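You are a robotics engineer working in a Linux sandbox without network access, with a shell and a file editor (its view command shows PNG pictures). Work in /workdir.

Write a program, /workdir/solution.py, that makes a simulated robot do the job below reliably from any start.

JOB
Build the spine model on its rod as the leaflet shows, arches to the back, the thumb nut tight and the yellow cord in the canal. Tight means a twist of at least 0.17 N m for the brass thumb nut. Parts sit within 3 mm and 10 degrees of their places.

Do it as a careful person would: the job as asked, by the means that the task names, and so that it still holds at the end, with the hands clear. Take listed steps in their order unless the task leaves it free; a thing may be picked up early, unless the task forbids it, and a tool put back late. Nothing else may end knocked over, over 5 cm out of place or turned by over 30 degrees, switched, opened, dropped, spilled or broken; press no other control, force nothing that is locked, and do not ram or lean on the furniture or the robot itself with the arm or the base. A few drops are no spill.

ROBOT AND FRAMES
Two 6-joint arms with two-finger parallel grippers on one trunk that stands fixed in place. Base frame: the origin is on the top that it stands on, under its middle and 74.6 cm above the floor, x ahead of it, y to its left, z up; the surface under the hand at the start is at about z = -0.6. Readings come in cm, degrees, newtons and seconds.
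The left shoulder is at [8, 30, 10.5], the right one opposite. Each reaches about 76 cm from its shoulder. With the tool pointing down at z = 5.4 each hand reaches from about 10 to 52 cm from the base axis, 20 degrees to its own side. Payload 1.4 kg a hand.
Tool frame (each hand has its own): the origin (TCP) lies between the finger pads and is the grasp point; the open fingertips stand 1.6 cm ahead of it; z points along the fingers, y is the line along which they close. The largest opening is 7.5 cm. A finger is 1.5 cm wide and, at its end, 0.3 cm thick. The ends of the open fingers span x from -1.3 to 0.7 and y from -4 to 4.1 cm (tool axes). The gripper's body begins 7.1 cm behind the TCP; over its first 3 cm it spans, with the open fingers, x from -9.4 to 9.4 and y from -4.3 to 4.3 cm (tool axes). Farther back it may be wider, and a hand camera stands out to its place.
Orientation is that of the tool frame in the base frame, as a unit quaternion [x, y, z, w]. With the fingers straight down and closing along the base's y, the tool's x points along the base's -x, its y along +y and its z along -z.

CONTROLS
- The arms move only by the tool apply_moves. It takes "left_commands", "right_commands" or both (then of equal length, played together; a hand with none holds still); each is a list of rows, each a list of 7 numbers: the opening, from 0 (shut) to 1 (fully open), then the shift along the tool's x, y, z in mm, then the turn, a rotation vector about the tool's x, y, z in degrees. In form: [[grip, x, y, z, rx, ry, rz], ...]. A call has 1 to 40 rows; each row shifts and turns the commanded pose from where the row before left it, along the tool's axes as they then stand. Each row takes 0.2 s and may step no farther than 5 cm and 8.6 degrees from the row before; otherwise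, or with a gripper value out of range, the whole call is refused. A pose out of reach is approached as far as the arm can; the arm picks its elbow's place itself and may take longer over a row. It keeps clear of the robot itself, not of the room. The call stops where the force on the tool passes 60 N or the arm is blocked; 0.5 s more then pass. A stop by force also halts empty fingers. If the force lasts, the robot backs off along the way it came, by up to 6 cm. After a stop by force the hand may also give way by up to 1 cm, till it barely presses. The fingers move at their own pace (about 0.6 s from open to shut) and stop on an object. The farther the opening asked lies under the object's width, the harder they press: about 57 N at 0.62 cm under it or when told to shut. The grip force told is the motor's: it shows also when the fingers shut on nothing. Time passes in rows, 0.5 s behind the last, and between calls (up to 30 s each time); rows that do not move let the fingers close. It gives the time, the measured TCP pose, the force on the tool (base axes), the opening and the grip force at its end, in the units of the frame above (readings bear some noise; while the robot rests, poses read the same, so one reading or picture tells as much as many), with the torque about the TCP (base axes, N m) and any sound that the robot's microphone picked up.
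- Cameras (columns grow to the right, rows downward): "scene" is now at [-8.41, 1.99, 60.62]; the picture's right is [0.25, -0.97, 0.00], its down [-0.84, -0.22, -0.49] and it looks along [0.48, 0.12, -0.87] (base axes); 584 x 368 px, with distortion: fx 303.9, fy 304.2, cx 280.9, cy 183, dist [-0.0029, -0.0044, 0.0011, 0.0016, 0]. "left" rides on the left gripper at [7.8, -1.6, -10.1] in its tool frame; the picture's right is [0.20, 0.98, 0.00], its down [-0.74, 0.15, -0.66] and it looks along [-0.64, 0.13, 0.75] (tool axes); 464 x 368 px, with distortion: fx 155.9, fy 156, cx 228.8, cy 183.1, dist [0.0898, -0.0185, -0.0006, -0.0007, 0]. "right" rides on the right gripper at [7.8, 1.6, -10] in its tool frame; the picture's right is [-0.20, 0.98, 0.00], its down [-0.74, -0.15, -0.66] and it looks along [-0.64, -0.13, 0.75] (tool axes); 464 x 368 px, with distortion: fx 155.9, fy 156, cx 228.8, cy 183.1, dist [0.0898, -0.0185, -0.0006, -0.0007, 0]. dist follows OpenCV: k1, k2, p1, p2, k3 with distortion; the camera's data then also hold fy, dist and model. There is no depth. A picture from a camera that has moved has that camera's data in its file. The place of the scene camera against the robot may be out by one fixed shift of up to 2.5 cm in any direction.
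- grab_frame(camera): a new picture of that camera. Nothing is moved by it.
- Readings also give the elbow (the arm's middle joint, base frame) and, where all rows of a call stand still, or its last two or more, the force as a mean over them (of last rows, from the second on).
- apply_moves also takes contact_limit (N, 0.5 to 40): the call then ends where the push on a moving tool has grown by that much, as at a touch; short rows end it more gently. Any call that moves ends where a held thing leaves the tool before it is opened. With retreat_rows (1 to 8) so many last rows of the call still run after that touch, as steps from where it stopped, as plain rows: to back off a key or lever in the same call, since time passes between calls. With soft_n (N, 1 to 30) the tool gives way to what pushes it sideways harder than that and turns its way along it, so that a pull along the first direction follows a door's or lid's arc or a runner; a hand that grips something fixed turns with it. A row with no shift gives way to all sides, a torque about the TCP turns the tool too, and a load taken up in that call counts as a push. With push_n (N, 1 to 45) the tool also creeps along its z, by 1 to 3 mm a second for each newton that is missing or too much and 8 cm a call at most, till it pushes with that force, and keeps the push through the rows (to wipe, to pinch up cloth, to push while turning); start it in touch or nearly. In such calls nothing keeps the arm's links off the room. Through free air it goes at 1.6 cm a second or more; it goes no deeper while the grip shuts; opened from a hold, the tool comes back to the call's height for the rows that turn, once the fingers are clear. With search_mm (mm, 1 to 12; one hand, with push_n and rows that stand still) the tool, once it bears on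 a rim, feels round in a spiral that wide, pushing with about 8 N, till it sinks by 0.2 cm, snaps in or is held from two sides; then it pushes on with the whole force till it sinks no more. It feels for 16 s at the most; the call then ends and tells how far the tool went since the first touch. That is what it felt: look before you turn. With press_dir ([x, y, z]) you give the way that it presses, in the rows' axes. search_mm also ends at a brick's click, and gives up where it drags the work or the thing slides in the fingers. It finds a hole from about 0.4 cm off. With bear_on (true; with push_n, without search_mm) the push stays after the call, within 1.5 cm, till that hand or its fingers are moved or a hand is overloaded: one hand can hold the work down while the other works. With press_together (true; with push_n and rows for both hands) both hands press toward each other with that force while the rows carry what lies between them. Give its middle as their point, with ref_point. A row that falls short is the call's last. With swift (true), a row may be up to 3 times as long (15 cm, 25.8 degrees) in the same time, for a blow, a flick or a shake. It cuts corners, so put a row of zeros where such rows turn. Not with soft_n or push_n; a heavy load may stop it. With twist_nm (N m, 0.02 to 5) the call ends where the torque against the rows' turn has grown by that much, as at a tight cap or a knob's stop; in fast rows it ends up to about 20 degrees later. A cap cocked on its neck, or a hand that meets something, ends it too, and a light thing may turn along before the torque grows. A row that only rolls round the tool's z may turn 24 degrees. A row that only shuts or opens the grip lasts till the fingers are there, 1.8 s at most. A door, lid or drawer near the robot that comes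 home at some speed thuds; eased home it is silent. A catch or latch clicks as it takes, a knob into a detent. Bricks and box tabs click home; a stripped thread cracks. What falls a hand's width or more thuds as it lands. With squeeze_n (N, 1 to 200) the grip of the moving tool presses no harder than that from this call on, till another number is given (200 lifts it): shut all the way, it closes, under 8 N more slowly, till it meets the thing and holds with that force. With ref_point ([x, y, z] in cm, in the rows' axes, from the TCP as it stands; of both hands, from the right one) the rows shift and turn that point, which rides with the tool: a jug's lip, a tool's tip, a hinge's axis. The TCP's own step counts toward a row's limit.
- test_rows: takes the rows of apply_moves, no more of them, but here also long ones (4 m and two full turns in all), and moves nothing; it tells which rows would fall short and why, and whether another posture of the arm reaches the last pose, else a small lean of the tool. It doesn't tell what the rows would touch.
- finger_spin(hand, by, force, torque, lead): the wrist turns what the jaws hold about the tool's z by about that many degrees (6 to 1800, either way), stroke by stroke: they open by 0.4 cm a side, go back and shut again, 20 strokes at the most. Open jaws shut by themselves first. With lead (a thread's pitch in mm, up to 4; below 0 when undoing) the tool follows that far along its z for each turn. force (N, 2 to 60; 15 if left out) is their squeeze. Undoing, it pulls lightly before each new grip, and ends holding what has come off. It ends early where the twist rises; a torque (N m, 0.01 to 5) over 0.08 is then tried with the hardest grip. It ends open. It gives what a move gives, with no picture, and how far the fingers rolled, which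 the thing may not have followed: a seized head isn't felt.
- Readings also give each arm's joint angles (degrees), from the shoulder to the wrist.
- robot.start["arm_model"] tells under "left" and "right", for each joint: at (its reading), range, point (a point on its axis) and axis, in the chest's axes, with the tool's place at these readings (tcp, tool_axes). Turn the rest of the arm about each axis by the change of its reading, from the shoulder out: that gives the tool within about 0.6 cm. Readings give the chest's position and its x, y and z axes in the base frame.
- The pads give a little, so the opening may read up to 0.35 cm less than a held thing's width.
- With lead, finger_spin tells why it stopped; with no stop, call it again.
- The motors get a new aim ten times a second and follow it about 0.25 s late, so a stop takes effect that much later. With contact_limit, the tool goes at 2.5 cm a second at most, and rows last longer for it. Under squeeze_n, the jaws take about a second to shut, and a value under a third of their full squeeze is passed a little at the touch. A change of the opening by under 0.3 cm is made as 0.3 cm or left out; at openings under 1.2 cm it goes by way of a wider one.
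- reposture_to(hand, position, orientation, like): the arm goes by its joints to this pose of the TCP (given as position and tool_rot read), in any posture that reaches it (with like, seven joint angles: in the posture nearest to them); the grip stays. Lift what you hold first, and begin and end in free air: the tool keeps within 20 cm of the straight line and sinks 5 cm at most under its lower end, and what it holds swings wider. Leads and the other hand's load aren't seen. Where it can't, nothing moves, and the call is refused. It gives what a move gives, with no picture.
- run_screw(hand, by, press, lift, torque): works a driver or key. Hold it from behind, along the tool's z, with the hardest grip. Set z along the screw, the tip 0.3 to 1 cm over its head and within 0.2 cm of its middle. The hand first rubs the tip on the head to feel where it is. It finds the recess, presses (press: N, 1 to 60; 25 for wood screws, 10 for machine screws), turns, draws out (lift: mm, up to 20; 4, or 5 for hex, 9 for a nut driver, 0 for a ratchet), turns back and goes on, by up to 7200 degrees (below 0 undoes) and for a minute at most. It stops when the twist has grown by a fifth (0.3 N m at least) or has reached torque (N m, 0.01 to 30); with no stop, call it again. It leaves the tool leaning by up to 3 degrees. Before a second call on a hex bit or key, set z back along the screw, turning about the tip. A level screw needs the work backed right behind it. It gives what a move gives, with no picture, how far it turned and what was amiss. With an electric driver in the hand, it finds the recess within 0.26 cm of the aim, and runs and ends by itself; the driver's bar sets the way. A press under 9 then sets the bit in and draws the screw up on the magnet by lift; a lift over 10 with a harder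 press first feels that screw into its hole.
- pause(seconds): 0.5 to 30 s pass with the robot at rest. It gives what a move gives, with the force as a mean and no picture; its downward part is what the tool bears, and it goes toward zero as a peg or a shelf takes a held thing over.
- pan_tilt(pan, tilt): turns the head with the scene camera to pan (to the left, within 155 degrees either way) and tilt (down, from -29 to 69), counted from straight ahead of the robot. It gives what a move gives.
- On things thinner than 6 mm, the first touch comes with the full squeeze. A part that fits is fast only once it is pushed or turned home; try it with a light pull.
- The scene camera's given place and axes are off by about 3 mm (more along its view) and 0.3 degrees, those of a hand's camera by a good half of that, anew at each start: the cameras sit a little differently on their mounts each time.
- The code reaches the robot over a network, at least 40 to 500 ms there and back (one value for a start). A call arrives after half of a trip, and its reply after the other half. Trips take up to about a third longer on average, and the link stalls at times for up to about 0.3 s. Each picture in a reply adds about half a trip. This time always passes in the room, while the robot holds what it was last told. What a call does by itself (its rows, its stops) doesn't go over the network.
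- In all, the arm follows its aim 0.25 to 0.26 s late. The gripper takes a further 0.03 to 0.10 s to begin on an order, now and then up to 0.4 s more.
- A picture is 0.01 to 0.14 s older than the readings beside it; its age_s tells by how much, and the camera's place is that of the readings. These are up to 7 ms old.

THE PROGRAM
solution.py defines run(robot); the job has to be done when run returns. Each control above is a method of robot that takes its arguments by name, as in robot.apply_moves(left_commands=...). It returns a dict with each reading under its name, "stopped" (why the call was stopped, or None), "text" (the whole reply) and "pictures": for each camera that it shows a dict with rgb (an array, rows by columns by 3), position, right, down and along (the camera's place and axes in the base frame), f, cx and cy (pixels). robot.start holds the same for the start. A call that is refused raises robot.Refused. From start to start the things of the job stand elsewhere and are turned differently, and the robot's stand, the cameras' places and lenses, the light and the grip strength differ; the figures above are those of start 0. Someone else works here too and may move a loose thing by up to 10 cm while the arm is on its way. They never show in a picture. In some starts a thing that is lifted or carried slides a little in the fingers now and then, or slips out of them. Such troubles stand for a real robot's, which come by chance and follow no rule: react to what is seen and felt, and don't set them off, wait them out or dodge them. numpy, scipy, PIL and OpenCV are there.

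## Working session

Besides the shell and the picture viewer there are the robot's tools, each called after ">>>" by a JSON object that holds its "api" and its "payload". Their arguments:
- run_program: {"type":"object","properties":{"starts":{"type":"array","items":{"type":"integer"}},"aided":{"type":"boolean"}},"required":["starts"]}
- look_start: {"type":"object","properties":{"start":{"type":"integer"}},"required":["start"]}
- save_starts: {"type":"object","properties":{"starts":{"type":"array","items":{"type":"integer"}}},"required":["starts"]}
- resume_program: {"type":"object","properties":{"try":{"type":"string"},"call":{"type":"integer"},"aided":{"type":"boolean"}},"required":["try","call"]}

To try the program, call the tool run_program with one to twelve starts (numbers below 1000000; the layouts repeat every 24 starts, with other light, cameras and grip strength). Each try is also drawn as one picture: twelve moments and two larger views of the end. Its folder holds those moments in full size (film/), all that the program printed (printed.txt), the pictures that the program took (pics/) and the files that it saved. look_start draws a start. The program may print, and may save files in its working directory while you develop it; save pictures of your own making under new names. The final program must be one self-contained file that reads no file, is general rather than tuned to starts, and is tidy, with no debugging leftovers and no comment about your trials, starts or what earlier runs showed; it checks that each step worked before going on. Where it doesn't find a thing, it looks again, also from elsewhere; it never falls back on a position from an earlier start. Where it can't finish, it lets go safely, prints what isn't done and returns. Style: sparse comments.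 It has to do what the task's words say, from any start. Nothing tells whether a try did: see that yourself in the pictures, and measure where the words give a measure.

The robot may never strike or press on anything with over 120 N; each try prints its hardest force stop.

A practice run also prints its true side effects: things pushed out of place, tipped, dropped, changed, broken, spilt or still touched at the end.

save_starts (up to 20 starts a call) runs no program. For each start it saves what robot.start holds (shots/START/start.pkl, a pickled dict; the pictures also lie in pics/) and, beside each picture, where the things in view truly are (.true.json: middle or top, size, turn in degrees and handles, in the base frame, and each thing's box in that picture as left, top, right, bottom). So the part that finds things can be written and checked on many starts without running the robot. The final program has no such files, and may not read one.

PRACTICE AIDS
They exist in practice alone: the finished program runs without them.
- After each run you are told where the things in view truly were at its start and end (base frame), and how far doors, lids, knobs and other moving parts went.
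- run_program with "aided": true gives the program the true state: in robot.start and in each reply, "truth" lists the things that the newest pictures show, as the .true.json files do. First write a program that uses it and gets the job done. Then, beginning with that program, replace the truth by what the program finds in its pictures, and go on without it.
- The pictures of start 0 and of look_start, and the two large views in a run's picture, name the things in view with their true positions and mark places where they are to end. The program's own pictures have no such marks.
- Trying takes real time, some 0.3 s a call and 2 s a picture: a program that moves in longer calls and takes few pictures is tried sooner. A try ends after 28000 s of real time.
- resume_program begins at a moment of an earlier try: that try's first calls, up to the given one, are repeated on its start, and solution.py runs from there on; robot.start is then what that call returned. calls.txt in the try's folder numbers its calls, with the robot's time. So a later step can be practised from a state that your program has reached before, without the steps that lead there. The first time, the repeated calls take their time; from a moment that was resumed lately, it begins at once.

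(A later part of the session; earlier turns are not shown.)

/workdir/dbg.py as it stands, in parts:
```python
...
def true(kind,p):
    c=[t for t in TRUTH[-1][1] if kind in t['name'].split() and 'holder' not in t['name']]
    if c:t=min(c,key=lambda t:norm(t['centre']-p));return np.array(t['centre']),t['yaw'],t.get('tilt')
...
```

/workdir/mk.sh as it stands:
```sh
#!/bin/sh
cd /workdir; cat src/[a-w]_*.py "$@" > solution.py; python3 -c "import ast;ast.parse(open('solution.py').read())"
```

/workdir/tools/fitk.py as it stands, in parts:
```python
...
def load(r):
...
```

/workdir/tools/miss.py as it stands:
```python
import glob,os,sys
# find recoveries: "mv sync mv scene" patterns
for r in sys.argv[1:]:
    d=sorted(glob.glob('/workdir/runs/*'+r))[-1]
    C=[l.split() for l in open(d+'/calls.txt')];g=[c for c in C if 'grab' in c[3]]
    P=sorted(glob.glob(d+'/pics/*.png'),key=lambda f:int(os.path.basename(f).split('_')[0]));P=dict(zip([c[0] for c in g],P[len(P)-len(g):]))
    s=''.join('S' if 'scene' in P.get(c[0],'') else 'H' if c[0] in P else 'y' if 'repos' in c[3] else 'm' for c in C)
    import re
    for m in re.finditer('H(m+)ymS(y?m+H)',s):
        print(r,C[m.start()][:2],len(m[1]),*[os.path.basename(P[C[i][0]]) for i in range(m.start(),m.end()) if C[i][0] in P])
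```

```bash
cd /workdir && cat src/i_plan.py
```

```text
RISE = 4.5
KNOB = (-1.55, 0, 1.4)
YAWS = np.arange(0.0, 360, 15)


class Grip:
    """A way to hold a kind of part: across its body, or by a thin handle at a point of its own frame."""

    def __init__(self, arm, kind, twist, tilt, lean=0, handle=None, floor=0.0):
        self.arm, self.kind, self.twist, self.tilt = arm, kind, twist, tilt
        self.rot = attitude(twist, tilt) @ turn(0, lean)
        self.cost = abs(tilt) / 40 + abs(lean) / 10 + abs(wrap(twist, 90)) / 15 + 2 * bool(handle)
        if kind == "cord" and abs(twist) < 90:
            self.cost += max(20 - tilt, 0) / 3  # the fingers' broad side would meet the flange
        if kind == "disc" and 33 < abs(wrap(twist, 180)) < 68:
            self.cost += 24 + tilt / 5  # gripped aslant, the oval tends to squirt out
        self.square = twist % 180 == 0 and not lean and not handle
        forward = np.clip(tilt / 45, -1, 1)
        if handle or kind == "cord":
            self.least = self.width = 1.15 if kind == "cord" else 0.85
            self.place, lift = (handle or KNOB) - self.rot @ vec(0.3 * max(forward, 0), 0, 0.8), 0.25
        else:
            body = SHAPES[kind].solids[0][0]
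            self.least, self.width = np.ptp(body[:, 0]), np.ptp(body @ heading(twist + 90))
            self.place = -self.rot @ vec(0.7 * forward, 0, 1.5)
            lift = np.interp(tilt, (30, 55), (0.6, 1.25)) if kind in TIPS and not lean else 0.3 if kind == "nut" else 0.17
        self.opening = self.width + 1.3
        tips = self.place[2] + 1.6 * self.rot[2, 2] - abs(self.rot[2]) @ [0.7, self.opening / 2 + 0.3, 0]
        self.place += max(floor + lift - tips, 0) * UP - self.rot @ arm.middle

    def pose(self, p, yaw):
        return p + turn(2, yaw) @ self.place, turn(2, yaw) @ self.rot

    def joints(self, p, yaw):
        return self.arm.chain.joints(*self.pose(p, yaw))


def plain_ways(kind):
    twists = {360: (0, 180), 180: (0, 90), 0: (0,)}[SHAPES[kind].period]
    return list(itertools.product(twists, (-20, 0, 25, 50)))


def odd_ways(kind):
    tilts = (-38, -30, -20, 0, 12, 25, 36, 44, 51)
    if kind == "cord":
        return list(itertools.product((-25, 0, 25, 155, 180, 205), tilts, (-45, -30, -15, 0, 15, 30, 45)))
    if kind == "disc":
        return list(itertools.product((0, 14, 28, 45, 60, 73, 90, 107, 120, 135, 152, 166), tilts))
    if kind not in TIPS:
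        return list(itertools.product([0], tilts, (-10, 0, 10)))
    twists, span = (-25, 0, 25, 155, 180, 205), VERTEBRAE[kind][3]
    ways = [*itertools.product(twists, tilts, (-14, 0, 14)), *itertools.product(twists, tilts, (-25, 0, 25), [(5.9, 0, 1.1)])]
    for side in (-1, 1):
        process = (2.9, side * max(span / 2 - 0.5, 2.9), 1.4)
        ways += itertools.product(side * np.array([-60, -80, -100, -120]), tilts[3:], (-25, 0, 25), [process])
    return ways


def fine_ways(kind):
    return [(twist + a, tilt + b, *more) for twist, tilt, *more in odd_ways(kind) for a in (-4, 4) for b in (-3, 0)]


class Held:
    """A part in the fingers, with its origin and its axes in the tool frame."""

    def __init__(self, thing, grip):
        p, rot = grip.arm.pose()
        self.thing, self.grip = thing, grip
        self.offset = rot.T @ (thing.p - p) * [1, 0, 1] + grip.arm.middle
        self.axes = rot.T @ turn(2, thing.yaw)

    def balls(self):
        points = self.thing.shape.points
        rim = points[np.unique((points @ blob(1, 0).T).argmax(0))]
        return np.c_[rim @ self.axes.T + self.offset, np.full(len(rim), 0.3)]

    def firm(self):
        return 0.85 * self.grip.least - 0.4 < self.grip.arm.opening < self.grip.width + 0.7


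class Handler(Rig):
    """Picks parts up and passes them over the table until the building arm can take them the right way."""

    builder = unfound = handled = None
    rod_known = stand_moved = False

    @property
    def stand(self):
        return self.world.all("stand")[0]

    def stack(self):
        return [self.stand] + [t for t in self.world.things if t.p[2] >= SACRUM_TOP]

    def shift_stack(self, p, yaw):
        for thing in self.stack():
            thing.p[:2], thing.yaw = p[:2], yaw

    def refresh(self):
        """Check in a picture of the scene whether a part or the stand has been moved."""
        view = self.scene()
        self.world.track(view)
        found = locate(view, self.world.mask(view, self.stand), self.stand, 11, 32)
        if found.score > 0.74 and (norm(found.p - self.stand.p) > 1.2 or abs(found.yaw - self.stand.yaw) > 5):
            self.shift_stack(found.p, found.yaw)
            self.rod_known, self.stand_moved = False, True
            raise Trouble("the stand has moved")

    def effort(self, thing, grip, p, yaw):
        """How awkward the grip is on the thing if it lies at p, turned by yaw; infinite where it won't do."""
        arm = grip.arm
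        q = grip.joints(p, yaw)
        room = arm.chain.room(q)
        gaps = self.gaps(arm, q, self.world.obstacles(thing, *self.beneath(thing)), grip.opening)
        effort = (np.interp(gaps, (0.1, 0.3, 1.2), (8, 3.6, 0)) + 0.3 * np.maximum(10 - room, 0) + ((q[..., 4] - 90) / 40) ** 2
                  + (q[..., 5] / 90) ** 2 + (q[..., 0] / 95) ** 8 + (norm(p - arm.chain.base) / 51) ** 8 + self.mistrust(arm, q))
        return np.where((gaps > 0.05) & (room > 2.5), effort, np.inf)

    def beneath(self, thing):
        """The parts that the cord rests on or against."""
        if thing.kind != "cord" or thing not in self.world.things:
            return []
        line = thing.p + np.outer(np.arange(-2, 7, 0.5), heading(thing.yaw))
        return [t for t in self.world.parts() if t is not thing and block_distance(line, t.blocks()).min() < 0.5]

    def final_grips(self, kind):
        ways = {"vertebra": [(0, 55)], "cord": [(180, -20), (180, -8)]}.get(family(kind), [(0, 50)])
        return [Grip(self.builder, kind, *way) for way in ways]

    def free_spots(self, thing):
        """Places on the table, and for each of YAWS how crowded the thing would lie there."""
        blocks = self.world.blocks(thing) + frame_blocks(self.builder.chain)
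        spots = vec(np.arange(10, 60, 3.5), np.arange(-49, 50, 3.5)[:, None], 0).reshape(-1, 3)
        spots = spots[(self.world.inset(spots) > 10) & (block_distance(spots, blocks) > 3.5)][:, None]
        points = thing.shape.points
        outline = points[(points @ heading(YAWS[::2]).T).argmax(0)] * [1, 1, 0]
        gaps = block_distance(spots[:, None] + outline @ turn(2, -YAWS), blocks).min(-1)
        return spots, np.where(gaps > 1.5, np.maximum(4.5 - gaps, 0) + norm(spots - thing.p) / 40, np.inf)

    def plan(self, thing, direct=True):
        """The next grip on the thing, the turn of it that looks alike, and where to set it down if it must be."""
        copies = 360 // (thing.shape.period or 15)
        alike = np.arange(copies) * 360 / copies
        finals = self.final_grips(thing.kind)
        efforts = np.array([self.effort(thing, grip, thing.p, thing.yaw + alike) for grip in finals])
        if direct and efforts.min() < 7 and not self.beneath(thing):
            k, i = np.unravel_index(efforts.argmin(), efforts.shape)
            return finals[k], alike[i], None
        spots, crowding = self.free_spots(thing)
        rest = np.min([self.effort(thing, grip, spots, YAWS) for grip in finals], 0)
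        rest = np.where(rest < 6, 2 * rest, np.inf)
        keep = np.union1d(np.r_[(rest + crowding).argmin(0), (rest + crowding).min(1).argsort()[:36:3]],
                          np.arange(0, len(spots), len(spots) // 12 + 1))
        spots, crowding, rest = spots[keep], crowding[keep], rest[keep]
        plain = [Grip(arm, thing.kind, *way) for arm in self.arms for way in plain_ways(thing.kind)]
        reach = np.array([self.effort(thing, grip, spots, YAWS) + grip.cost for grip in plain])
        for _ in range(2):
            rest = np.minimum(rest, 14 + (reach + (reach + crowding + rest).min((1, 2), keepdims=True)).min(0))
            rest = np.tile(rest.reshape(len(spots), copies, -1).min(1), copies)
        best, floor = (np.inf, None), 0.55 * bool(self.beneath(thing))
        for ways, enough in ((plain_ways, 11), (odd_ways, 20), (fine_ways, 0)):
            grips = [Grip(arm, thing.kind, *way, floor=floor) for arm in self.arms for way in ways(thing.kind)]
            efforts = np.array([2 * self.effort(thing, grip, thing.p, thing.yaw + alike) + grip.cost for grip in grips])
            for k in efforts.min(1).argsort()[:12]:
                total = efforts[k].min() + self.effort(thing, grips[k], spots, YAWS) + crowding + rest
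                if total.min() < best[0]:
                    spot, yaw = np.unravel_index(total.argmin(), total.shape)
                    best = total.min(), (grips[k], alike[efforts[k].argmin()], (spots[spot, 0], YAWS[yaw]))
            if best[1] and efforts.min() < enough:
                break
        return best[1]

    def inspect(self, thing, grip, alike):
        """Take a close look at a part, and another if it is unclear; tell whether the grip still suits it."""
        views, found, q = [], Thing(thing.kind, thing.p), grip.joints(thing.p, thing.yaw + alike)
        while len(views) < 2 and found.score < 0.6:
            views.append(self.look(grip.arm, thing, q, views))
            mask = self.world.mask_for(views[-1], thing)
            fits = locate(views[-1], mask, thing, 2.5, 25), identify(views[-1], mask, thing, 4)
            found = strongest([found, *(fit for fit in fits if not self.world.taken(fit, thing))])
        mistaken = found.kind == "disc" and identify(views[-1], mask, Thing("vertebra", found.p), 1.5).score > max(found.score - 0.1, 0.62)
        if mistaken or found.score < (0.45 if thing.score > SURE and norm(found.p - thing.p) < 0.8 else 0.56):
            self.failed.append((grip.arm, q))
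            self.world.drop(thing)
            self.world.search(views, SURE)
            return False
        same = norm(found.p - thing.p) < 2.5 and abs(found.yaw - thing.yaw) < 20
        thing.p, thing.yaw, thing.score = found.p, found.yaw, max(found.score, thing.score * same)
        thing.colours = (thing.colours + found.colours) / 2 if same else found.colours
        self.world.name_vertebrae()
        return same and thing.kind == grip.kind and np.isfinite(self.effort(thing, grip, thing.p, np.array([thing.yaw + alike]))[0])

    def descend(self, arm, q):
        self.travel(arm, arm.chain.raised(q, [RISE])[0])
        arm.lower(q)

    def pick(self, thing, grip):
        arm = grip.arm
        arm.grip = min(grip.opening / Arm.SPAN, 1)
        self.descend(arm, grip.joints(thing.p, thing.yaw))
        arm.jaws(0, squeeze_n=25 if thing.kind == "cord" else 45)
        held = Held(thing, grip)
        if not held.firm():
            raise Trouble(f"the fingers missed the {thing.kind}")
        if grip.square:
            thing.gauged = arm.opening
            self.world.name_vertebrae()
        if thing.kind != grip.kind:
            raise Trouble(f"by its width this is not the {grip.kind} one")
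        self.held, self.handled = held, thing
        self.world.things.remove(thing)
        arm.rise(RISE + 0.3)

    def holding(self):
        arm = self.held.grip.arm
        return arm.opening > self.held.grip.least / 2 and not arm.lost

    def put(self, p, yaw):
        held, arm = self.held, self.held.grip.arm
        rot = held.grip.pose(p, yaw)[1]
        self.descend(arm, arm.chain.joints(p - rot @ held.offset + 0.05 * UP, rot))
        if not self.holding():
            raise Trouble(f"the {held.thing.kind} slipped out")
        self.release(arm.carried(held.offset) * [1, 1, 0], yaw)
        arm.rise(RISE)

    def release(self, p, yaw, play=1.3):
        held, arm = self.held, self.held.grip.arm
        held.thing.p, held.thing.yaw = p, yaw
        self.world.things.append(held.thing)
        self.held = None
        arm.jaws(arm.opening + play)

    def put_aside(self):
        thing, grip = self.held.thing, self.held.grip
        spots, crowding = self.free_spots(thing)
        efforts = self.effort(thing, grip, spots, YAWS) + crowding
        spot, yaw = np.unravel_index(efforts.argmin(), efforts.shape)
        self.put(*((spots[spot, 0], YAWS[yaw]) if np.isfinite(efforts.min()) else (thing.p, thing.yaw)))

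    def next_move(self, kind):
        """The part to handle next on the way to holding one of this kind, and the plan for it."""
        parts, stand = self.world.parts(), self.stand
        wanted = sorted((t for t in parts if t.kind == kind),
                        key=lambda t: (t is not self.handled, norm(t.p - stand.p - 10 * heading(stand.yaw))))
        choices = [(t, False) for t in parts if self.beneath(t)] + [(t, True) for t in wanted]
        for thing in wanted:
            choices += [(t, False) for t in sorted(parts, key=lambda t: norm(t.p - thing.p))[1:] if norm(t.p - thing.p) < 16]
        for thing, direct in choices:
            plan = self.plan(thing, direct)
            if plan:
                return thing, *plan
        self.failed.clear()
        self.world.things = [t for t in self.world.things if t not in wanted]
        raise Trouble(f"no way to take the {kind}" if wanted else f"the {kind} is not in sight")

    def fetch(self, kind):
        for _ in range(12):
            self.refresh()
            at_hand = any(t.kind == kind for t in self.world.parts())
            if self.world.lacking() and (self.world.lacking() != self.unfound or not at_hand):
                self.explore()
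            self.unfound = self.world.lacking()
            thing, grip, alike, spot = self.next_move(kind)
            if self.inspect(thing, grip, alike):
                thing.yaw += alike
                self.pick(thing, grip)
                if spot is None:
                    return
                self.put(*spot)
        raise Trouble(f"the {kind} does not come to hand")
```

```bash
cd /workdir && ./mk.sh && cp solution.py sol_v3.py && python3 -c "import solution" && grep -n "truth\|pickle\|open(" solution.py | head
```

```text
(no output)
```

>>> {"api": "run_program", "payload": {"starts": [230,231,232,233,234,235,236,237,238,239,240,241]}}

```text
start 230: the program ran to its end; ended at 865 s after 510 calls; force stops 0; side effects: none; picture: runs/059_start230/film.png
truly, at the start (base frame, cm): spinal disc middle [46.5, -34.0, -0.3], turned 146.0 degrees; red tipped vertebra middle [14.6, -7.9, 0.6], turned 120.0 degrees; spinal disc middle [57.9, -26.3, -0.3], turned -103.0 degrees; orange tipped vertebra middle [21.1, -24.2, 0.6], turned -48.0 degrees; spinal disc middle [30.7, -40.5, -0.3], turned 131.0 degrees; yellow tipped vertebra middle [17.4, 20.8, 0.5], turned 17.0 degrees; spinal disc middle [53.1, -14.8, -0.3], turned -154.0 degrees; green tipped vertebra middle [43.7, 1.6, 0.5], turned -48.0 degrees; spinal disc middle [38.7, -34.9, -0.3], turned -105.0 degrees; blue tipped vertebra middle [34.4, 25.9, 0.5], turned -141.0 degrees; spinal disc middle [29.7, -56.9, -0.3], turned -6.0 degrees; purple tipped vertebra middle [30.3, 13.6, 0.4], turned -69.0 degrees; black collar middle [52.9, -30.1, -0.3], turned -11.0 degrees; spinal cord model middle [39.4, -48.7, 0.1], turned -152.0 degrees; spine stand middle [38.5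, -17.7, 12.9], turned -83.0 degrees; leaflet middle [60.7, 11.4, 12.5], turned -83.0 degrees
truly, at the end (base frame, cm): spinal disc middle [37.4, -17.9, 11.8], turned 97.0 degrees; red tipped vertebra middle [40.0, -17.5, 6.9], turned -83.0 degrees; spinal disc middle [37.4, -17.9, 8.6], turned 97.0 degrees; orange tipped vertebra middle [40.0, -17.6, 10.2], turned -84.0 degrees; spinal disc middle [37.3, -17.9, 18.2], turned 97.0 degrees; yellow tipped vertebra middle [40.1, -17.7, 13.5], turned -86.0 degrees; green tipped vertebra middle [40.1, -17.6, 16.7], turned -83.0 degrees; spinal disc middle [37.3, -17.9, 15.1], turned -83.0 degrees; blue tipped vertebra middle [40.2, -17.6, 19.8], turned -84.0 degrees; spinal disc middle [37.3, -17.9, 21.4], turned 97.0 degrees; purple tipped vertebra middle [40.2, -17.5, 22.9], turned -83.0 degrees; black collar middle [37.4, -17.8, 24.4], turned -11.0 degrees; spinal cord model middle [39.4, -48.7, 0.1], turned -152.0 degrees; brass thumb nut middle [74.2, -52.3, 0.0], turned 166.0 degrees
Trouble: the fingers missed the disc
Trouble: the yellow sticks on the rod
Trouble: the fingers missed the nut
Trouble: no way to take the nut
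Trouble: no way to take the nut
Trouble: no way to take the nut
Trouble: no way to take the nut
Trouble: no way to take the nut
Trouble: no way to take the nut
Trouble: no way to take the nut
Not done: mounting the nut, tightening the nut, laying the cord.

start 231: the program ran to its end; ended at 1282 s after 776 calls; force stops 0; side effects: none; picture: runs/059_start231/film.png
truly, at the start (base frame, cm): spinal disc middle [53.7, -31.6, -0.4], turned 20.0 degrees; red tipped vertebra middle [39.8, 16.0, 0.4], turned -76.0 degrees; spinal disc middle [36.8, -55.5, -0.4], turned 14.0 degrees; orange tipped vertebra middle [20.0, -3.8, 0.4], turned -41.0 degrees; spinal disc middle [25.7, -30.1, -0.4], turned -159.0 degrees; yellow tipped vertebra middle [19.7, 33.7, 0.4], turned 55.0 degrees; spinal disc middle [55.1, -14.3, -0.4], turned -39.0 degrees; green tipped vertebra middle [41.4, 4.1, 0.4], turned 86.0 degrees; spinal disc middle [24.1, -58.0, -0.4], turned 2.0 degrees; blue tipped vertebra middle [36.7, 31.0, 0.4], turned -69.0 degrees; spinal disc middle [49.0, -23.8, -0.4], turned 29.0 degrees; purple tipped vertebra middle [25.6, 14.2, 0.3], turned 160.0 degrees; black collar middle [38.9, -32.0, -0.4], turned 72.0 degrees; spinal cord model middle [59.7, -50.5, 0.0], turned -169.0 degrees; brass thumb nut middle [28.7, -47.4, -0.1], turned 85.0 degrees; leaflet middle [59.7, 15.7, 12.4], turned -81.0 degrees
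truly, at the end (base frame, cm): spinal disc middle [36.5, -12.4, 11.7], turned 97.0 degrees; red tipped vertebra middle [39.2, -12.0, 6.8], turned -81.0 degrees; spinal disc middle [36.6, -12.4, 18.1], turned 97.0 degrees; orange tipped vertebra middle [39.2, -12.0, 10.1], turned -82.0 degrees; spinal disc middle [36.6, -12.4, 14.9], turned -84.0 degrees; yellow tipped vertebra middle [39.3, -12.0, 13.4], turned -83.0 degrees; spinal disc middle [36.5, -12.4, 5.2], turned -82.0 degrees; green tipped vertebra middle [39.3, -12.0, 16.6], turned -83.0 degrees; spinal disc middle [36.5, -12.4, 21.3], turned 96.0 degrees; blue tipped vertebra middle [39.3, -12.1, 19.7], turned -84.0 degrees; spinal disc middle [36.5, -12.4, 8.4], turned 98.0 degrees; purple tipped vertebra middle [39.3, -12.0, 22.8], turned -83.0 degrees; black collar middle [36.5, -12.4, 24.3], turned 85.0 degrees; spinal cord model middle [39.3, -12.3, 21.1], turned 79.0 degrees; brass thumb nut middle [36.5, -12.4, 25.5], turned -108.0 degrees
Trouble: the green sticks on the rod
Trouble: the left arm stopped: stopped in row 4 (left hand): the held thing left the tool; the commanded pose is now the measured one
The model is built.

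start 232: the program ran to its end; ended at 1147 s after 630 calls; force stops 0; side effects: none; picture: runs/059_start232/film.png
truly, at the start (base frame, cm): spinal disc middle [20.0, 2.8, -0.5], turned -116.0 degrees; red tipped vertebra middle [36.2, 46.2, 0.4], turned -72.0 degrees; spinal disc middle [23.0, -5.3, -0.5], turned -133.0 degrees; spinal disc middle [48.3, 0.5, -0.5], turned -13.0 degrees; yellow tipped vertebra middle [30.6, 64.1, 0.4], turned -7.0 degrees; spinal disc middle [34.7, -5.4, -0.5], turned -75.0 degrees; green tipped vertebra middle [38.8, 32.6, 0.4], turned -70.0 degrees; spinal disc middle [25.6, -19.3, -0.5], turned -31.0 degrees; blue tipped vertebra middle [42.1, 60.1, 0.3], turned 163.0 degrees; spinal disc middle [49.5, 15.0, -0.5], turned 8.0 degrees; purple tipped vertebra middle [10.8, 54.6, 0.3], turned 14.0 degrees; black collar middle [24.1, -12.5, -0.4], turned -151.0 degrees; spinal cord model middle [23.6, -6.8, 0.4], turned -128.0 degrees; brass thumb nut middle [15.0, -11.2, -0.2], turned 20.0 degrees; cord holder middle [40.0, -23.4, 3.0], turned -93.0 degrees; spine stand middle [33.6, 15.9, 12.8], turned -93.0 degrees
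truly, at the end (base frame, cm): spinal disc middle [32.4, 16.0, 15.0], turned -93.0 degrees; red tipped vertebra middle [35.0, 15.8, 6.8], turned -93.0 degrees; spinal disc middle [32.4, 16.0, 18.2], turned -93.0 degrees; orange tipped vertebra middle [35.1, 15.8, 10.1], turned -94.0 degrees; yellow tipped vertebra middle [35.1, 15.7, 13.4], turned -94.0 degrees; spinal disc middle [32.4, 16.0, 11.7], turned -93.0 degrees; green tipped vertebra middle [35.1, 15.8, 16.6], turned -93.0 degrees; spinal disc middle [32.4, 15.9, 21.3], turned 86.0 degrees; blue tipped vertebra middle [35.1, 15.8, 19.8], turned -93.0 degrees; purple tipped vertebra middle [35.2, 15.8, 22.8], turned -93.0 degrees; black collar middle [32.3, 16.0, 24.3], turned -72.0 degrees; spinal cord model middle [35.3, 15.8, 21.1], turned 98.0 degrees; brass thumb nut middle [32.4, 16.0, 25.5], turned 81.0 degrees
The model is built.

start 233: the program ran to its end; ended at 1423 s after 827 calls; force stops 0; side effects: none; picture: runs/059_start233/film.png
truly, at the start (base frame, cm): spinal disc middle [35.8, -1.7, 0.0], turned -106.0 degrees; red tipped vertebra middle [43.1, 50.8, 0.8], turned 84.0 degrees; spinal disc middle [24.9, -34.8, 0.0], turned 37.0 degrees; orange tipped vertebra middle [23.3, 27.9, 0.8], turned -21.0 degrees; spinal disc middle [50.8, 2.3, 0.0], turned -147.0 degrees; yellow tipped vertebra middle [31.1, 63.6, 0.8], turned -9.0 degrees; spinal disc middle [31.7, -16.5, 0.0], turned -102.0 degrees; green tipped vertebra middle [19.6, 16.6, 0.8], turned 88.0 degrees; spinal disc middle [56.2, -4.6, 0.0], turned 160.0 degrees; blue tipped vertebra middle [45.1, 62.8, 0.8], turned 94.0 degrees; spinal disc middle [20.8, -18.9, 0.0], turned -44.0 degrees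; purple tipped vertebra middle [32.7, 40.3, 0.7], turned -17.0 degrees; black collar middle [7.1, -6.2, 0.0], turned 131.0 degrees; spinal cord model middle [43.9, -31.1, 0.4], turned 83.0 degrees; brass thumb nut middle [26.6, -28.7, 0.3], turned 20.0 degrees; cord holder middle [41.6, -24.3, 3.5], turned -96.0 degrees
truly, at the end (base frame, cm): spinal disc middle [36.4, 15.5, 8.8], turned -97.0 degrees; red tipped vertebra middle [39.1, 15.2, 7.2], turned -97.0 degrees; spinal disc middle [36.4, 15.5, 21.7], turned 81.0 degrees; orange tipped vertebra middle [39.1, 15.2, 10.5], turned -98.0 degrees; spinal disc middle [36.4, 15.6, 5.5], turned -97.0 degrees; yellow tipped vertebra middle [39.1, 15.2, 13.7], turned -99.0 degrees; spinal disc middle [36.4, 15.6, 15.3], turned -99.0 degrees; green tipped vertebra middle [39.2, 15.1, 16.9], turned -99.0 degrees; spinal disc middle [36.5, 15.5, 12.1], turned -98.0 degrees; blue tipped vertebra middle [39.2, 15.0, 20.1], turned -100.0 degrees; spinal disc middle [36.5, 15.6, 18.5], turned 81.0 degrees; purple tipped vertebra middle [39.2, 15.1, 23.2], turned -100.0 degrees; black collar middle [36.4, 15.6, 24.7], turned -69.0 degrees; spinal cord model middle [39.3, 15.3, 21.5], turned 91.0 degrees; brass thumb nut middle [36.4, 15.6, 25.8], turned -109.0 degrees
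Trouble: the fingers missed the disc
The model is built.

start 234: the program ran to its end; ended at 1688 s after 914 calls; force stops 0; side effects: none; picture: runs/059_start234/film.png
truly, at the start (base frame, cm): spinal disc middle [29.4, -59.7, 0.3], turned 86.0 degrees; red tipped vertebra middle [39.1, 12.8, 1.1], turned -107.0 degrees; spinal disc middle [28.6, -38.2, 0.3], turned -70.0 degrees; orange tipped vertebra middle [20.1, -16.0, 1.1], turned 171.0 degrees; spinal disc middle [48.4, -31.1, 0.3], turned 46.0 degrees; yellow tipped vertebra middle [23.1, 29.9, 1.1], turned 73.0 degrees; spinal disc middle [34.1, 0.4, 0.3], turned -95.0 degrees; green tipped vertebra middle [43.3, -3.7, 1.1], turned -20.0 degrees; spinal disc middle [19.7, -67.1, 0.3], turned -25.0 degrees; blue tipped vertebra middle [34.7, 31.0, 1.1], turned -1.0 degrees; spinal disc middle [48.9, -39.5, 0.3], turned -98.0 degrees; purple tipped vertebra middle [17.2, 11.8, 1.0], turned -161.0 degrees; spinal cord model middle [19.9, -66.1, 1.1], turned -95.0 degrees; brass thumb nut middle [21.4, -52.6, 0.6], turned -88.0 degrees; spine stand middle [36.4, -18.7, 13.5], turned -94.0 degrees; cord holder middle [42.1, -58.2, 3.8], turned -94.0 degrees
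truly, at the end (base frame, cm): spinal disc middle [35.1, -18.6, 18.8], turned 85.0 degrees; red tipped vertebra middle [37.9, -18.8, 7.5], turned -95.0 degrees; spinal disc middle [35.2, -18.6, 15.6], turned -96.0 degrees; orange tipped vertebra middle [37.9, -18.9, 10.8], turned -96.0 degrees; yellow tipped vertebra middle [37.9, -18.9, 14.0], turned -97.0 degrees; spinal disc middle [35.2, -18.6, 12.4], turned -95.0 degrees; green tipped vertebra middle [37.9, -18.9, 17.3], turned -97.0 degrees; spinal disc middle [35.1, -18.6, 22.0], turned 83.0 degrees; blue tipped vertebra middle [37.9, -18.9, 20.4], turned -96.0 degrees; spinal disc middle [35.2, -18.6, 9.1], turned -95.0 degrees; purple tipped vertebra middle [38.0, -18.8, 23.5], turned -95.0 degrees; black collar middle [35.1, -18.5, 25.0], turned 98.0 degrees; spinal cord model middle [38.1, -19.0, 21.8], turned 78.0 degrees; brass thumb nut middle [35.2, -18.6, 26.2], turned 118.0 degrees
Trouble: the fingers missed the disc
The model is built.

start 235: the program ran to its end; ended at 1660 s after 814 calls; force stops 0; side effects: none; picture: runs/059_start235/film.png
truly, at the start (base frame, cm): spinal disc middle [37.0, -10.4, 0.3], turned -87.0 degrees; red tipped vertebra middle [18.4, 20.2, 1.1], turned 136.0 degrees; spinal disc middle [17.6, -16.7, 0.3], turned 173.0 degrees; orange tipped vertebra middle [21.4, 54.7, 1.1], turned 43.0 degrees; spinal disc middle [27.6, -16.0, 0.3], turned -34.0 degrees; yellow tipped vertebra middle [34.4, 47.8, 1.1], turned 74.0 degrees; spinal disc middle [52.3, 8.1, 0.3], turned -63.0 degrees; green tipped vertebra middle [41.2, 35.5, 1.1], turned 89.0 degrees; spinal disc middle [30.6, -27.0, 0.3], turned -111.0 degrees; blue tipped vertebra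 middle [39.9, 63.8, 1.1], turned 89.0 degrees; spinal disc middle [53.6, -5.3, 0.3], turned -166.0 degrees; purple tipped vertebra middle [19.9, 33.4, 1.0], turned -57.0 degrees; black collar middle [45.4, -14.1, 0.3], turned 144.0 degrees; spinal cord model middle [24.5, -16.5, 0.7], turned 17.0 degrees; brass thumb nut middle [43.7, -2.8, 0.6], turned -167.0 degrees; cord holder middle [40.6, -25.7, 3.8], turned -96.0 degrees
truly, at the end (base frame, cm): spinal disc middle [35.5, 14.0, 12.4], turned 82.0 degrees; red tipped vertebra middle [38.0, 13.6, 7.5], turned -98.0 degrees; spinal disc middle [35.4, 14.1, 18.8], turned -98.0 degrees; orange tipped vertebra middle [38.1, 13.7, 10.8], turned -97.0 degrees; spinal disc middle [35.4, 14.1, 15.6], turned 81.0 degrees; yellow tipped vertebra middle [38.2, 13.7, 14.0], turned -97.0 degrees; spinal disc middle [35.4, 14.1, 5.8], turned 84.0 degrees; green tipped vertebra middle [38.2, 13.6, 17.3], turned -98.0 degrees; spinal disc middle [35.4, 14.1, 22.0], turned 80.0 degrees; blue tipped vertebra middle [38.2, 13.6, 20.4], turned -100.0 degrees; spinal disc middle [35.5, 14.0, 9.1], turned -97.0 degrees; purple tipped vertebra middle [38.2, 13.5, 23.5], turned -101.0 degrees; black collar middle [35.3, 14.1, 25.0], turned -166.0 degrees; spinal cord model middle [38.3, 13.8, 21.8], turned 93.0 degrees; brass thumb nut middle [35.4, 14.1, 26.1], turned -54.0 degrees
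The model is built.

start 236: the program ran to its end; ended at 1404 s after 732 calls; force stops 0; side effects: none; picture: runs/059_start236/film.png
truly, at the start (base frame, cm): spinal disc middle [33.7, -39.2, -0.5], turned 153.0 degrees; red tipped vertebra middle [31.7, 18.4, 0.3], turned -47.0 degrees; spinal disc middle [56.8, -24.7, -0.5], turned 162.0 degrees; orange tipped vertebra middle [25.7, 2.0, 0.3], turned -163.0 degrees; spinal disc middle [11.6, -19.2, -0.5], turned -88.0 degrees; yellow tipped vertebra middle [7.3, 12.1, 0.3], turned -78.0 degrees; spinal disc middle [21.2, -8.6, -0.5], turned -89.0 degrees; green tipped vertebra middle [39.3, 6.6, 0.3], turned -58.0 degrees; spinal disc middle [31.0, -27.2, -0.5], turned -27.0 degrees; blue tipped vertebra middle [22.8, 34.0, 0.3], turned 66.0 degrees; spinal disc middle [37.8, -65.0, -0.5], turned 87.0 degrees; purple tipped vertebra middle [9.7, -2.1, 0.2], turned -173.0 degrees; black collar middle [23.0, -19.4, -0.5], turned -32.0 degrees; spinal cord model middle [32.5, -44.3, -0.1], turned 157.0 degrees; brass thumb nut middle [41.7, -40.9, -0.2], turned 51.0 degrees; spine stand middle [35.6, -12.0, 12.7], turned -80.0 degrees
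truly, at the end (base frame, cm): spinal disc middle [34.4, -12.2, 14.8], turned -82.0 degrees; red tipped vertebra middle [37.0, -11.8, 6.7], turned -80.0 degrees; orange tipped vertebra middle [37.0, -11.8, 10.0], turned -81.0 degrees; spinal disc middle [34.3, -12.1, 18.0], turned -82.0 degrees; yellow tipped vertebra middle [37.1, -11.8, 13.2], turned -81.0 degrees; spinal disc middle [34.4, -12.2, 11.6], turned -82.0 degrees; green tipped vertebra middle [37.1, -11.7, 16.5], turned -81.0 degrees; spinal disc middle [34.4, -12.2, 8.3], turned -80.0 degrees; blue tipped vertebra middle [37.1, -11.7, 19.6], turned -80.0 degrees; spinal disc middle [34.4, -12.2, 21.2], turned 98.0 degrees; purple tipped vertebra middle [37.2, -11.8, 22.7], turned -82.0 degrees; black collar middle [34.3, -12.1, 24.2], turned -97.0 degrees; spinal cord model middle [37.1, -12.0, 21.0], turned 93.0 degrees; brass thumb nut middle [34.4, -12.2, 25.4], turned -150.0 degrees
Trouble: the right arm stopped: stopped in row 4 (right hand): the held thing left the tool; the commanded pose is now the measured one
The model is built.

start 237: the program ran to its end; ended at 1202 s after 743 calls; force stops 0; side effects: none; picture: runs/059_start237/film.png
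truly, at the start (base frame, cm): spinal disc middle [36.8, -6.6, 0.0], turned -92.0 degrees; red tipped vertebra middle [42.1, 54.2, 0.8], turned -47.0 degrees; spinal disc middle [14.6, -8.4, 0.0], turned 141.0 degrees; orange tipped vertebra middle [28.6, 36.1, 0.8], turned 0.0 degrees; spinal disc middle [30.5, -20.2, 0.0], turned 0.0 degrees; yellow tipped vertebra middle [24.6, 64.0, 0.8], turned -27.0 degrees; spinal disc middle [26.1, 6.2, 0.0], turned 134.0 degrees; green tipped vertebra middle [41.7, 37.9, 0.8], turned -48.0 degrees; spinal disc middle [9.0, 5.5, 0.0], turned -123.0 degrees; blue tipped vertebra middle [37.6, 71.3, 0.8], turned -5.0 degrees; spinal disc middle [21.1, -24.8, 0.0], turned -178.0 degrees; purple tipped vertebra middle [21.6, 50.4, 0.7], turned 82.0 degrees; black collar middle [23.3, 19.0, 0.0], turned 93.0 degrees; spinal cord model middle [52.7, -3.6, 0.4], turned -121.0 degrees; brass thumb nut middle [44.9, 5.7, 0.3], turned 122.0 degrees; spine stand middle [35.4, 20.1, 13.2], turned -90.0 degrees
truly, at the end (base frame, cm): spinal disc middle [34.2, 20.0, 8.8], turned -90.0 degrees; red tipped vertebra middle [36.9, 20.0, 7.2], turned -90.0 degrees; spinal disc middle [34.1, 20.1, 15.3], turned -93.0 degrees; orange tipped vertebra middle [36.9, 20.0, 10.5], turned -92.0 degrees; spinal disc middle [34.2, 20.0, 18.5], turned 87.0 degrees; yellow tipped vertebra middle [36.9, 19.9, 13.8], turned -92.0 degrees; spinal disc middle [34.2, 20.0, 5.5], turned -90.0 degrees; green tipped vertebra middle [37.0, 19.9, 16.9], turned -93.0 degrees; spinal disc middle [34.1, 20.0, 12.1], turned -92.0 degrees; blue tipped vertebra middle [37.0, 19.9, 20.1], turned -94.0 degrees; spinal disc middle [34.2, 20.0, 21.7], turned -94.0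 degrees; purple tipped vertebra middle [37.0, 19.8, 23.2], turned -94.0 degrees; black collar middle [34.1, 20.1, 24.7], turned 89.0 degrees; spinal cord model middle [37.0, 20.1, 21.5], turned 98.0 degrees; brass thumb nut middle [34.2, 20.0, 25.8], turned -122.0 degrees
Trouble: the left arm stopped: stopped in row 4 (left hand): the held thing left the tool; the commanded pose is now the measured one
The model is built.

start 238: the program ran to its end; ended at 1749 s after 936 calls; force stops 0; side effects: none; picture: runs/059_start238/film.png
truly, at the start (base frame, cm): spinal disc middle [29.4, -7.1, 0.2], turned 71.0 degrees; red tipped vertebra middle [38.3, 27.8, 1.0], turned -159.0 degrees; spinal disc middle [40.9, -23.3, 0.2], turned 98.0 degrees; orange tipped vertebra middle [22.0, 10.0, 1.0], turned 59.0 degrees; spinal disc middle [13.8, -0.7, 0.2], turned -37.0 degrees; yellow tipped vertebra middle [47.2, 58.2, 1.0], turned 158.0 degrees; spinal disc middle [24.3, -14.5, 0.2], turned 117.0 degrees; green tipped vertebra middle [20.6, 26.9, 1.0], turned -127.0 degrees; spinal disc middle [13.9, -24.5, 0.2], turned -102.0 degrees; blue tipped vertebra middle [45.0, 46.0, 1.0], turned 62.0 degrees; spinal disc middle [22.5, -32.7, 0.2], turned 54.0 degrees; purple tipped vertebra middle [21.6, 47.0, 0.9], turned -142.0 degrees; black collar middle [5.5, -8.5, 0.2], turned -130.0 degrees; spinal cord model middle [39.3, -13.5, 0.6], turned 59.0 degrees; brass thumb nut middle [49.4, -9.3, 0.5], turned -100.0 degrees; cord holder middle [33.3, -19.1, 3.7], turned -96.0 degrees
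truly, at the end (base frame, cm): spinal disc middle [36.1, 9.8, 5.7], turned 73.0 degrees; red tipped vertebra middle [38.6, 9.0, 7.4], turned -106.0 degrees; spinal disc middle [36.1, 9.7, 12.3], turned -108.0 degrees; orange tipped vertebra middle [38.7, 9.0, 10.7], turned -107.0 degrees; spinal disc middle [36.1, 9.8, 15.5], turned 73.0 degrees; yellow tipped vertebra middle [38.7, 9.0, 13.9], turned -107.0 degrees; spinal disc middle [36.1, 9.7, 9.0], turned 74.0 degrees; green tipped vertebra middle [38.7, 9.0, 17.2], turned -107.0 degrees; spinal disc middle [36.1, 9.8, 18.7], turned 73.0 degrees; blue tipped vertebra middle [38.7, 9.0, 20.3], turned -107.0 degrees; spinal disc middle [36.0, 9.8, 21.9], turned -108.0 degrees; purple tipped vertebra middle [38.8, 9.0, 23.4], turned -107.0 degrees; black collar middle [36.0, 9.8, 24.9], turned 5.0 degrees; spinal cord model middle [38.7, 9.2, 21.7], turned 89.0 degrees; brass thumb nut middle [36.1, 9.8, 26.1], turned 49.0 degrees
Trouble: the nut does not find the rod
The model is built.

start 239: the program ran to its end; ended at 1309 s after 807 calls; force stops 0; side effects: none; picture: runs/059_start239/film.png
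truly, at the start (base frame, cm): spinal disc middle [34.2, -3.8, -0.1], turned 39.0 degrees; red tipped vertebra middle [43.8, 39.5, 0.8], turned -32.0 degrees; spinal disc middle [51.9, -7.6, -0.1], turned -19.0 degrees; orange tipped vertebra middle [20.8, 59.8, 0.8], turned 64.0 degrees; spinal disc middle [23.3, -15.1, -0.1], turned 144.0 degrees; yellow tipped vertebra middle [32.9, 54.7, 0.8], turned -85.0 degrees; spinal disc middle [38.7, -11.1, -0.1], turned -6.0 degrees; green tipped vertebra middle [19.2, 18.8, 0.7], turned 49.0 degrees; spinal disc middle [42.1, -5.1, -0.1], turned 12.0 degrees; blue tipped vertebra middle [48.9, 54.0, 0.7], turned 90.0 degrees; spinal disc middle [51.2, 12.3, -0.1], turned 127.0 degrees; black collar middle [42.6, -16.9, 0.0], turned 159.0 degrees; spinal cord model middle [30.6, -15.7, 0.3], turned -56.0 degrees; brass thumb nut middle [27.4, -1.2, 0.2], turned 42.0 degrees; cord holder middle [38.5, -25.4, 3.4], turned -97.0 degrees; spine stand middle [35.3, 14.3, 13.2], turned -97.0 degrees
truly, at the end (base frame, cm): spinal disc middle [34.0, 14.4, 12.1], turned 81.0 degrees; red tipped vertebra middle [36.7, 14.1, 7.2], turned -98.0 degrees; spinal disc middle [34.1, 14.5, 15.3], turned 80.0 degrees; orange tipped vertebra middle [36.8, 14.1, 10.4], turned -99.0 degrees; spinal disc middle [34.0, 14.5, 21.6], turned -100.0 degrees; yellow tipped vertebra middle [36.8, 14.0, 13.7], turned -99.0 degrees; spinal disc middle [34.0, 14.5, 18.5], turned 80.0 degrees; green tipped vertebra middle [36.8, 14.0, 16.9], turned -100.0 degrees; blue tipped vertebra middle [36.8, 14.0, 20.1], turned -99.0 degrees; purple tipped vertebra middle [36.8, 14.0, 23.1], turned -99.0 degrees; black collar middle [34.0, 14.5, 24.7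], turned -165.0 degrees; spinal cord model middle [36.9, 14.3, 21.5], turned 89.0 degrees; brass thumb nut middle [34.1, 14.5, 25.8], turned -160.0 degrees
Trouble: the left arm stopped: stopped in row 8 (left hand): the held thing left the tool; the commanded pose is now the measured one
The model is built.

start 240: the program ran to its end; ended at 1299 s after 831 calls; force stops 0; side effects: none; picture: runs/059_start240/film.png
truly, at the start (base frame, cm): spinal disc middle [20.5, 6.4, -0.2], turned 174.0 degrees; red tipped vertebra middle [49.5, 34.4, 0.7], turned -99.0 degrees; spinal disc middle [49.1, -5.6, -0.2], turned -106.0 degrees; orange tipped vertebra middle [35.1, 53.5, 0.7], turned 113.0 degrees; spinal disc middle [7.3, -9.5, -0.2], turned -15.0 degrees; yellow tipped vertebra middle [50.2, 50.3, 0.7], turned 163.0 degrees; spinal disc middle [21.1, -4.6, -0.2], turned -164.0 degrees; green tipped vertebra middle [19.6, 24.2, 0.6], turned 169.0 degrees; spinal disc middle [38.6, -13.0, -0.2], turned -90.0 degrees; blue tipped vertebra middle [28.3, 40.0, 0.6], turned 29.0 degrees; spinal disc middle [59.0, -17.0, -0.2], turned 144.0 degrees; purple tipped vertebra middle [33.2, 25.8, 0.5], turned 73.0 degrees; black collar middle [30.4, -28.0, -0.1], turned 123.0 degrees; spinal cord model middle [10.7, -12.0, 0.2], turned -5.0 degrees; brass thumb nut middle [41.4, -19.5, 0.1], turned 130.0 degrees; cord holder middle [39.2, -29.1, 3.3], turned -102.0 degrees
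truly, at the end (base frame, cm): spinal disc middle [37.8, 11.1, 12.0], turned -103.0 degrees; red tipped vertebra middle [40.3, 10.5, 7.1], turned -102.0 degrees; spinal disc middle [37.7, 11.1, 5.4], turned -102.0 degrees; orange tipped vertebra middle [40.4, 10.4, 10.3], turned -104.0 degrees; spinal disc middle [37.7, 11.0, 21.5], turned -104.0 degrees; yellow tipped vertebra middle [40.4, 10.4, 13.6], turned -104.0 degrees; spinal disc middle [37.8, 11.1, 18.4], turned -104.0 degrees; green tipped vertebra middle [40.5, 10.4, 16.8], turned -104.0 degrees; spinal disc middle [37.8, 11.1, 8.7], turned -105.0 degrees; blue tipped vertebra middle [40.5, 10.4, 20.0], turned -104.0 degrees; spinal disc middle [37.8, 11.0, 15.2], turned -103.0 degrees; purple tipped vertebra middle [40.5, 10.4, 23.0], turned -105.0 degrees; black collar middle [37.7, 11.1, 24.6], turned -127.0 degrees; spinal cord model middle [40.6, 10.6, 21.4], turned 71.0 degrees; brass thumb nut middle [37.7, 11.1, 25.7], turned -70.0 degrees
The model is built.

start 241: the program ran to its end; ended at 1357 s after 740 calls; force stops 0; side effects: none; picture: runs/059_start241/film.png
truly, at the start (base frame, cm): spinal disc middle [52.7, -10.1, -0.5], turned 99.0 degrees; red tipped vertebra middle [39.9, 24.0, 0.3], turned -81.0 degrees; spinal disc middle [25.5, -21.4, -0.5], turned -128.0 degrees; orange tipped vertebra middle [17.3, -1.0, 0.3], turned -101.0 degrees; spinal disc middle [46.0, -27.2, -0.5], turned -111.0 degrees; yellow tipped vertebra middle [29.5, 42.5, 0.3], turned 102.0 degrees; spinal disc middle [51.6, -19.6, -0.5], turned 35.0 degrees; green tipped vertebra middle [41.4, 11.8, 0.3], turned 47.0 degrees; spinal disc middle [13.4, -20.1, -0.5], turned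 13.0 degrees; blue tipped vertebra middle [12.7, 16.9, 0.3], turned -145.0 degrees; spinal disc middle [55.2, -26.0, -0.5], turned 176.0 degrees; purple tipped vertebra middle [25.3, 14.5, 0.2], turned -57.0 degrees; black collar middle [31.3, -39.3, -0.5], turned 46.0 degrees; spinal cord model middle [46.5, -36.0, -0.1], turned 113.0 degrees; brass thumb nut middle [37.1, -34.7, -0.2], turned 160.0 degrees; leaflet middle [59.2, 24.3, 12.3], turned -77.0 degrees
truly, at the end (base frame, cm): spinal disc middle [38.3, -6.9, 5.0], turned 102.0 degrees; red tipped vertebra middle [40.9, -6.3, 6.7], turned -78.0 degrees; spinal disc middle [38.2, -6.9, 18.0], turned -81.0 degrees; orange tipped vertebra middle [40.9, -6.3, 10.0], turned -79.0 degrees; spinal disc middle [38.2, -6.8, 14.8], turned -80.0 degrees; yellow tipped vertebra middle [40.9, -6.3, 13.2], turned -78.0 degrees; spinal disc middle [38.2, -6.9, 8.3], turned -78.0 degrees; green tipped vertebra middle [41.0, -6.4, 16.4], turned -81.0 degrees; spinal disc middle [38.2, -6.8, 21.2], turned 101.0 degrees; blue tipped vertebra middle [41.0, -6.5, 19.6], turned -81.0 degrees; spinal disc middle [38.3, -6.9, 11.6], turned 101.0 degrees; purple tipped vertebra middle [41.0, -6.3, 22.7], turned -80.0 degrees; black collar middle [38.2, -6.9, 24.2], turned 75.0 degrees; spinal cord model middle [41.1, -6.5, 21.0], turned 112.0 degrees; brass thumb nut middle [38.3, -6.8, 25.3], turned -56.0 degrees
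The model is built.
```

```bash
cd /workdir; python3 - <<'E'
import json,glob
for f in sorted(glob.glob('/workdir/shots/14/pics/*.true.json'))[:3]:
    d=json.load(open(f))
    for t in (d if isinstance(d,list) else d.get('things',d)):
        if 'nut' in str(t) or 'stand' in str(t) or 'holder' in str(t): print(f[-22:],t)
E
python3 tools/miss.py runs/059_start230 2>&1 | tail -20; ls runs/059_start230/pics | grep png | tail -30; cat tools/pics.py
```

```text
ics/000_left.true.json {'name': 'brass thumb nut', 'centre': [70.4, -50.6, 0.0], 'size': [2.5, 2.5, 1.4], 'yaw': 95.0, 'tilt': 0, 'foot_top_z': [-0.7, 0.7]}
ics/000_left.true.json {'name': 'spine stand', 'centre': [38.5, -17.7, 12.9], 'size': [17.0, 15.0, 27.3], 'yaw': -83.0, 'tilt': 0, 'foot_top_z': [-0.7, 26.6]}
cs/000_right.true.json {'name': 'brass thumb nut', 'centre': [70.4, -50.6, 0.0], 'size': [2.5, 2.5, 1.4], 'yaw': 95.0, 'tilt': 0, 'foot_top_z': [-0.7, 0.7]}
cs/000_right.true.json {'name': 'spine stand', 'centre': [38.5, -17.7, 12.9], 'size': [17.0, 15.0, 27.3], 'yaw': -83.0, 'tilt': 0, 'foot_top_z': [-0.7, 26.6], 'box': [235, -9, 468, 162]}
cs/000_scene.true.json {'name': 'brass thumb nut', 'centre': [70.4, -50.6, 0.0], 'size': [2.5, 2.5, 1.4], 'yaw': 95.0, 'tilt': 0, 'foot_top_z': [-0.7, 0.7], 'box': [359, 44, 365, 51]}
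cs/000_scene.true.json {'name': 'spine stand', 'centre': [38.5, -17.7, 12.9], 'size': [17.0, 15.0, 27.3], 'yaw': -83.0, 'tilt': 0, 'foot_top_z': [-0.7, 26.6], 'box': [254, 50, 334, 169]}
Traceback (most recent call last):
  File "/workdir/tools/miss.py", line 4, in <module>
    d=sorted(glob.glob('/workdir/runs/*'+r))[-1]
      ~~~~~~~~~~~~~~~~~~~~~~~~~~~~~~~~~~~~~~^^^^
IndexError: list index out of range
393_left.png
404_scene.png
408_right.png
415_scene.png
425_scene.png
428_right.png
435_scene.png
450_scene.png
453_right.png
460_scene.png
468_scene.png
471_right.png
478_scene.png
507_scene.png
510_right.png
519_scene.png
522_right.png
523_scene.png
527_scene.png
528_scene.png
529_scene.png
530_scene.png
531_scene.png
532_scene.png
533_scene.png
534_scene.png
535_scene.png
536_scene.png
537_scene.png
538_scene.png
import glob,os,sys
d=sorted(glob.glob('/workdir/runs/*'+sys.argv[1]))[-1];a0,a1=map(float,sys.argv[2:4])
C=[l.split() for l in open(d+'/calls.txt')];g=[c for c in C if 'grab' in c[3]]
P=sorted(glob.glob(d+'/pics/*.png'),key=lambda f:int(os.path.basename(f).split('_')[0]));P=dict(zip([c[0] for c in g],P[len(P)-len(g):]))
print(' '.join(f"{c[0]}@{float(c[1]):.0f}"+(':'+os.path.basename(P[c[0]])[:-4] if c[0] in P else ':sync' if 'repos' in c[3] else '') for c in C if a0<float(c[1])<a1))
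```

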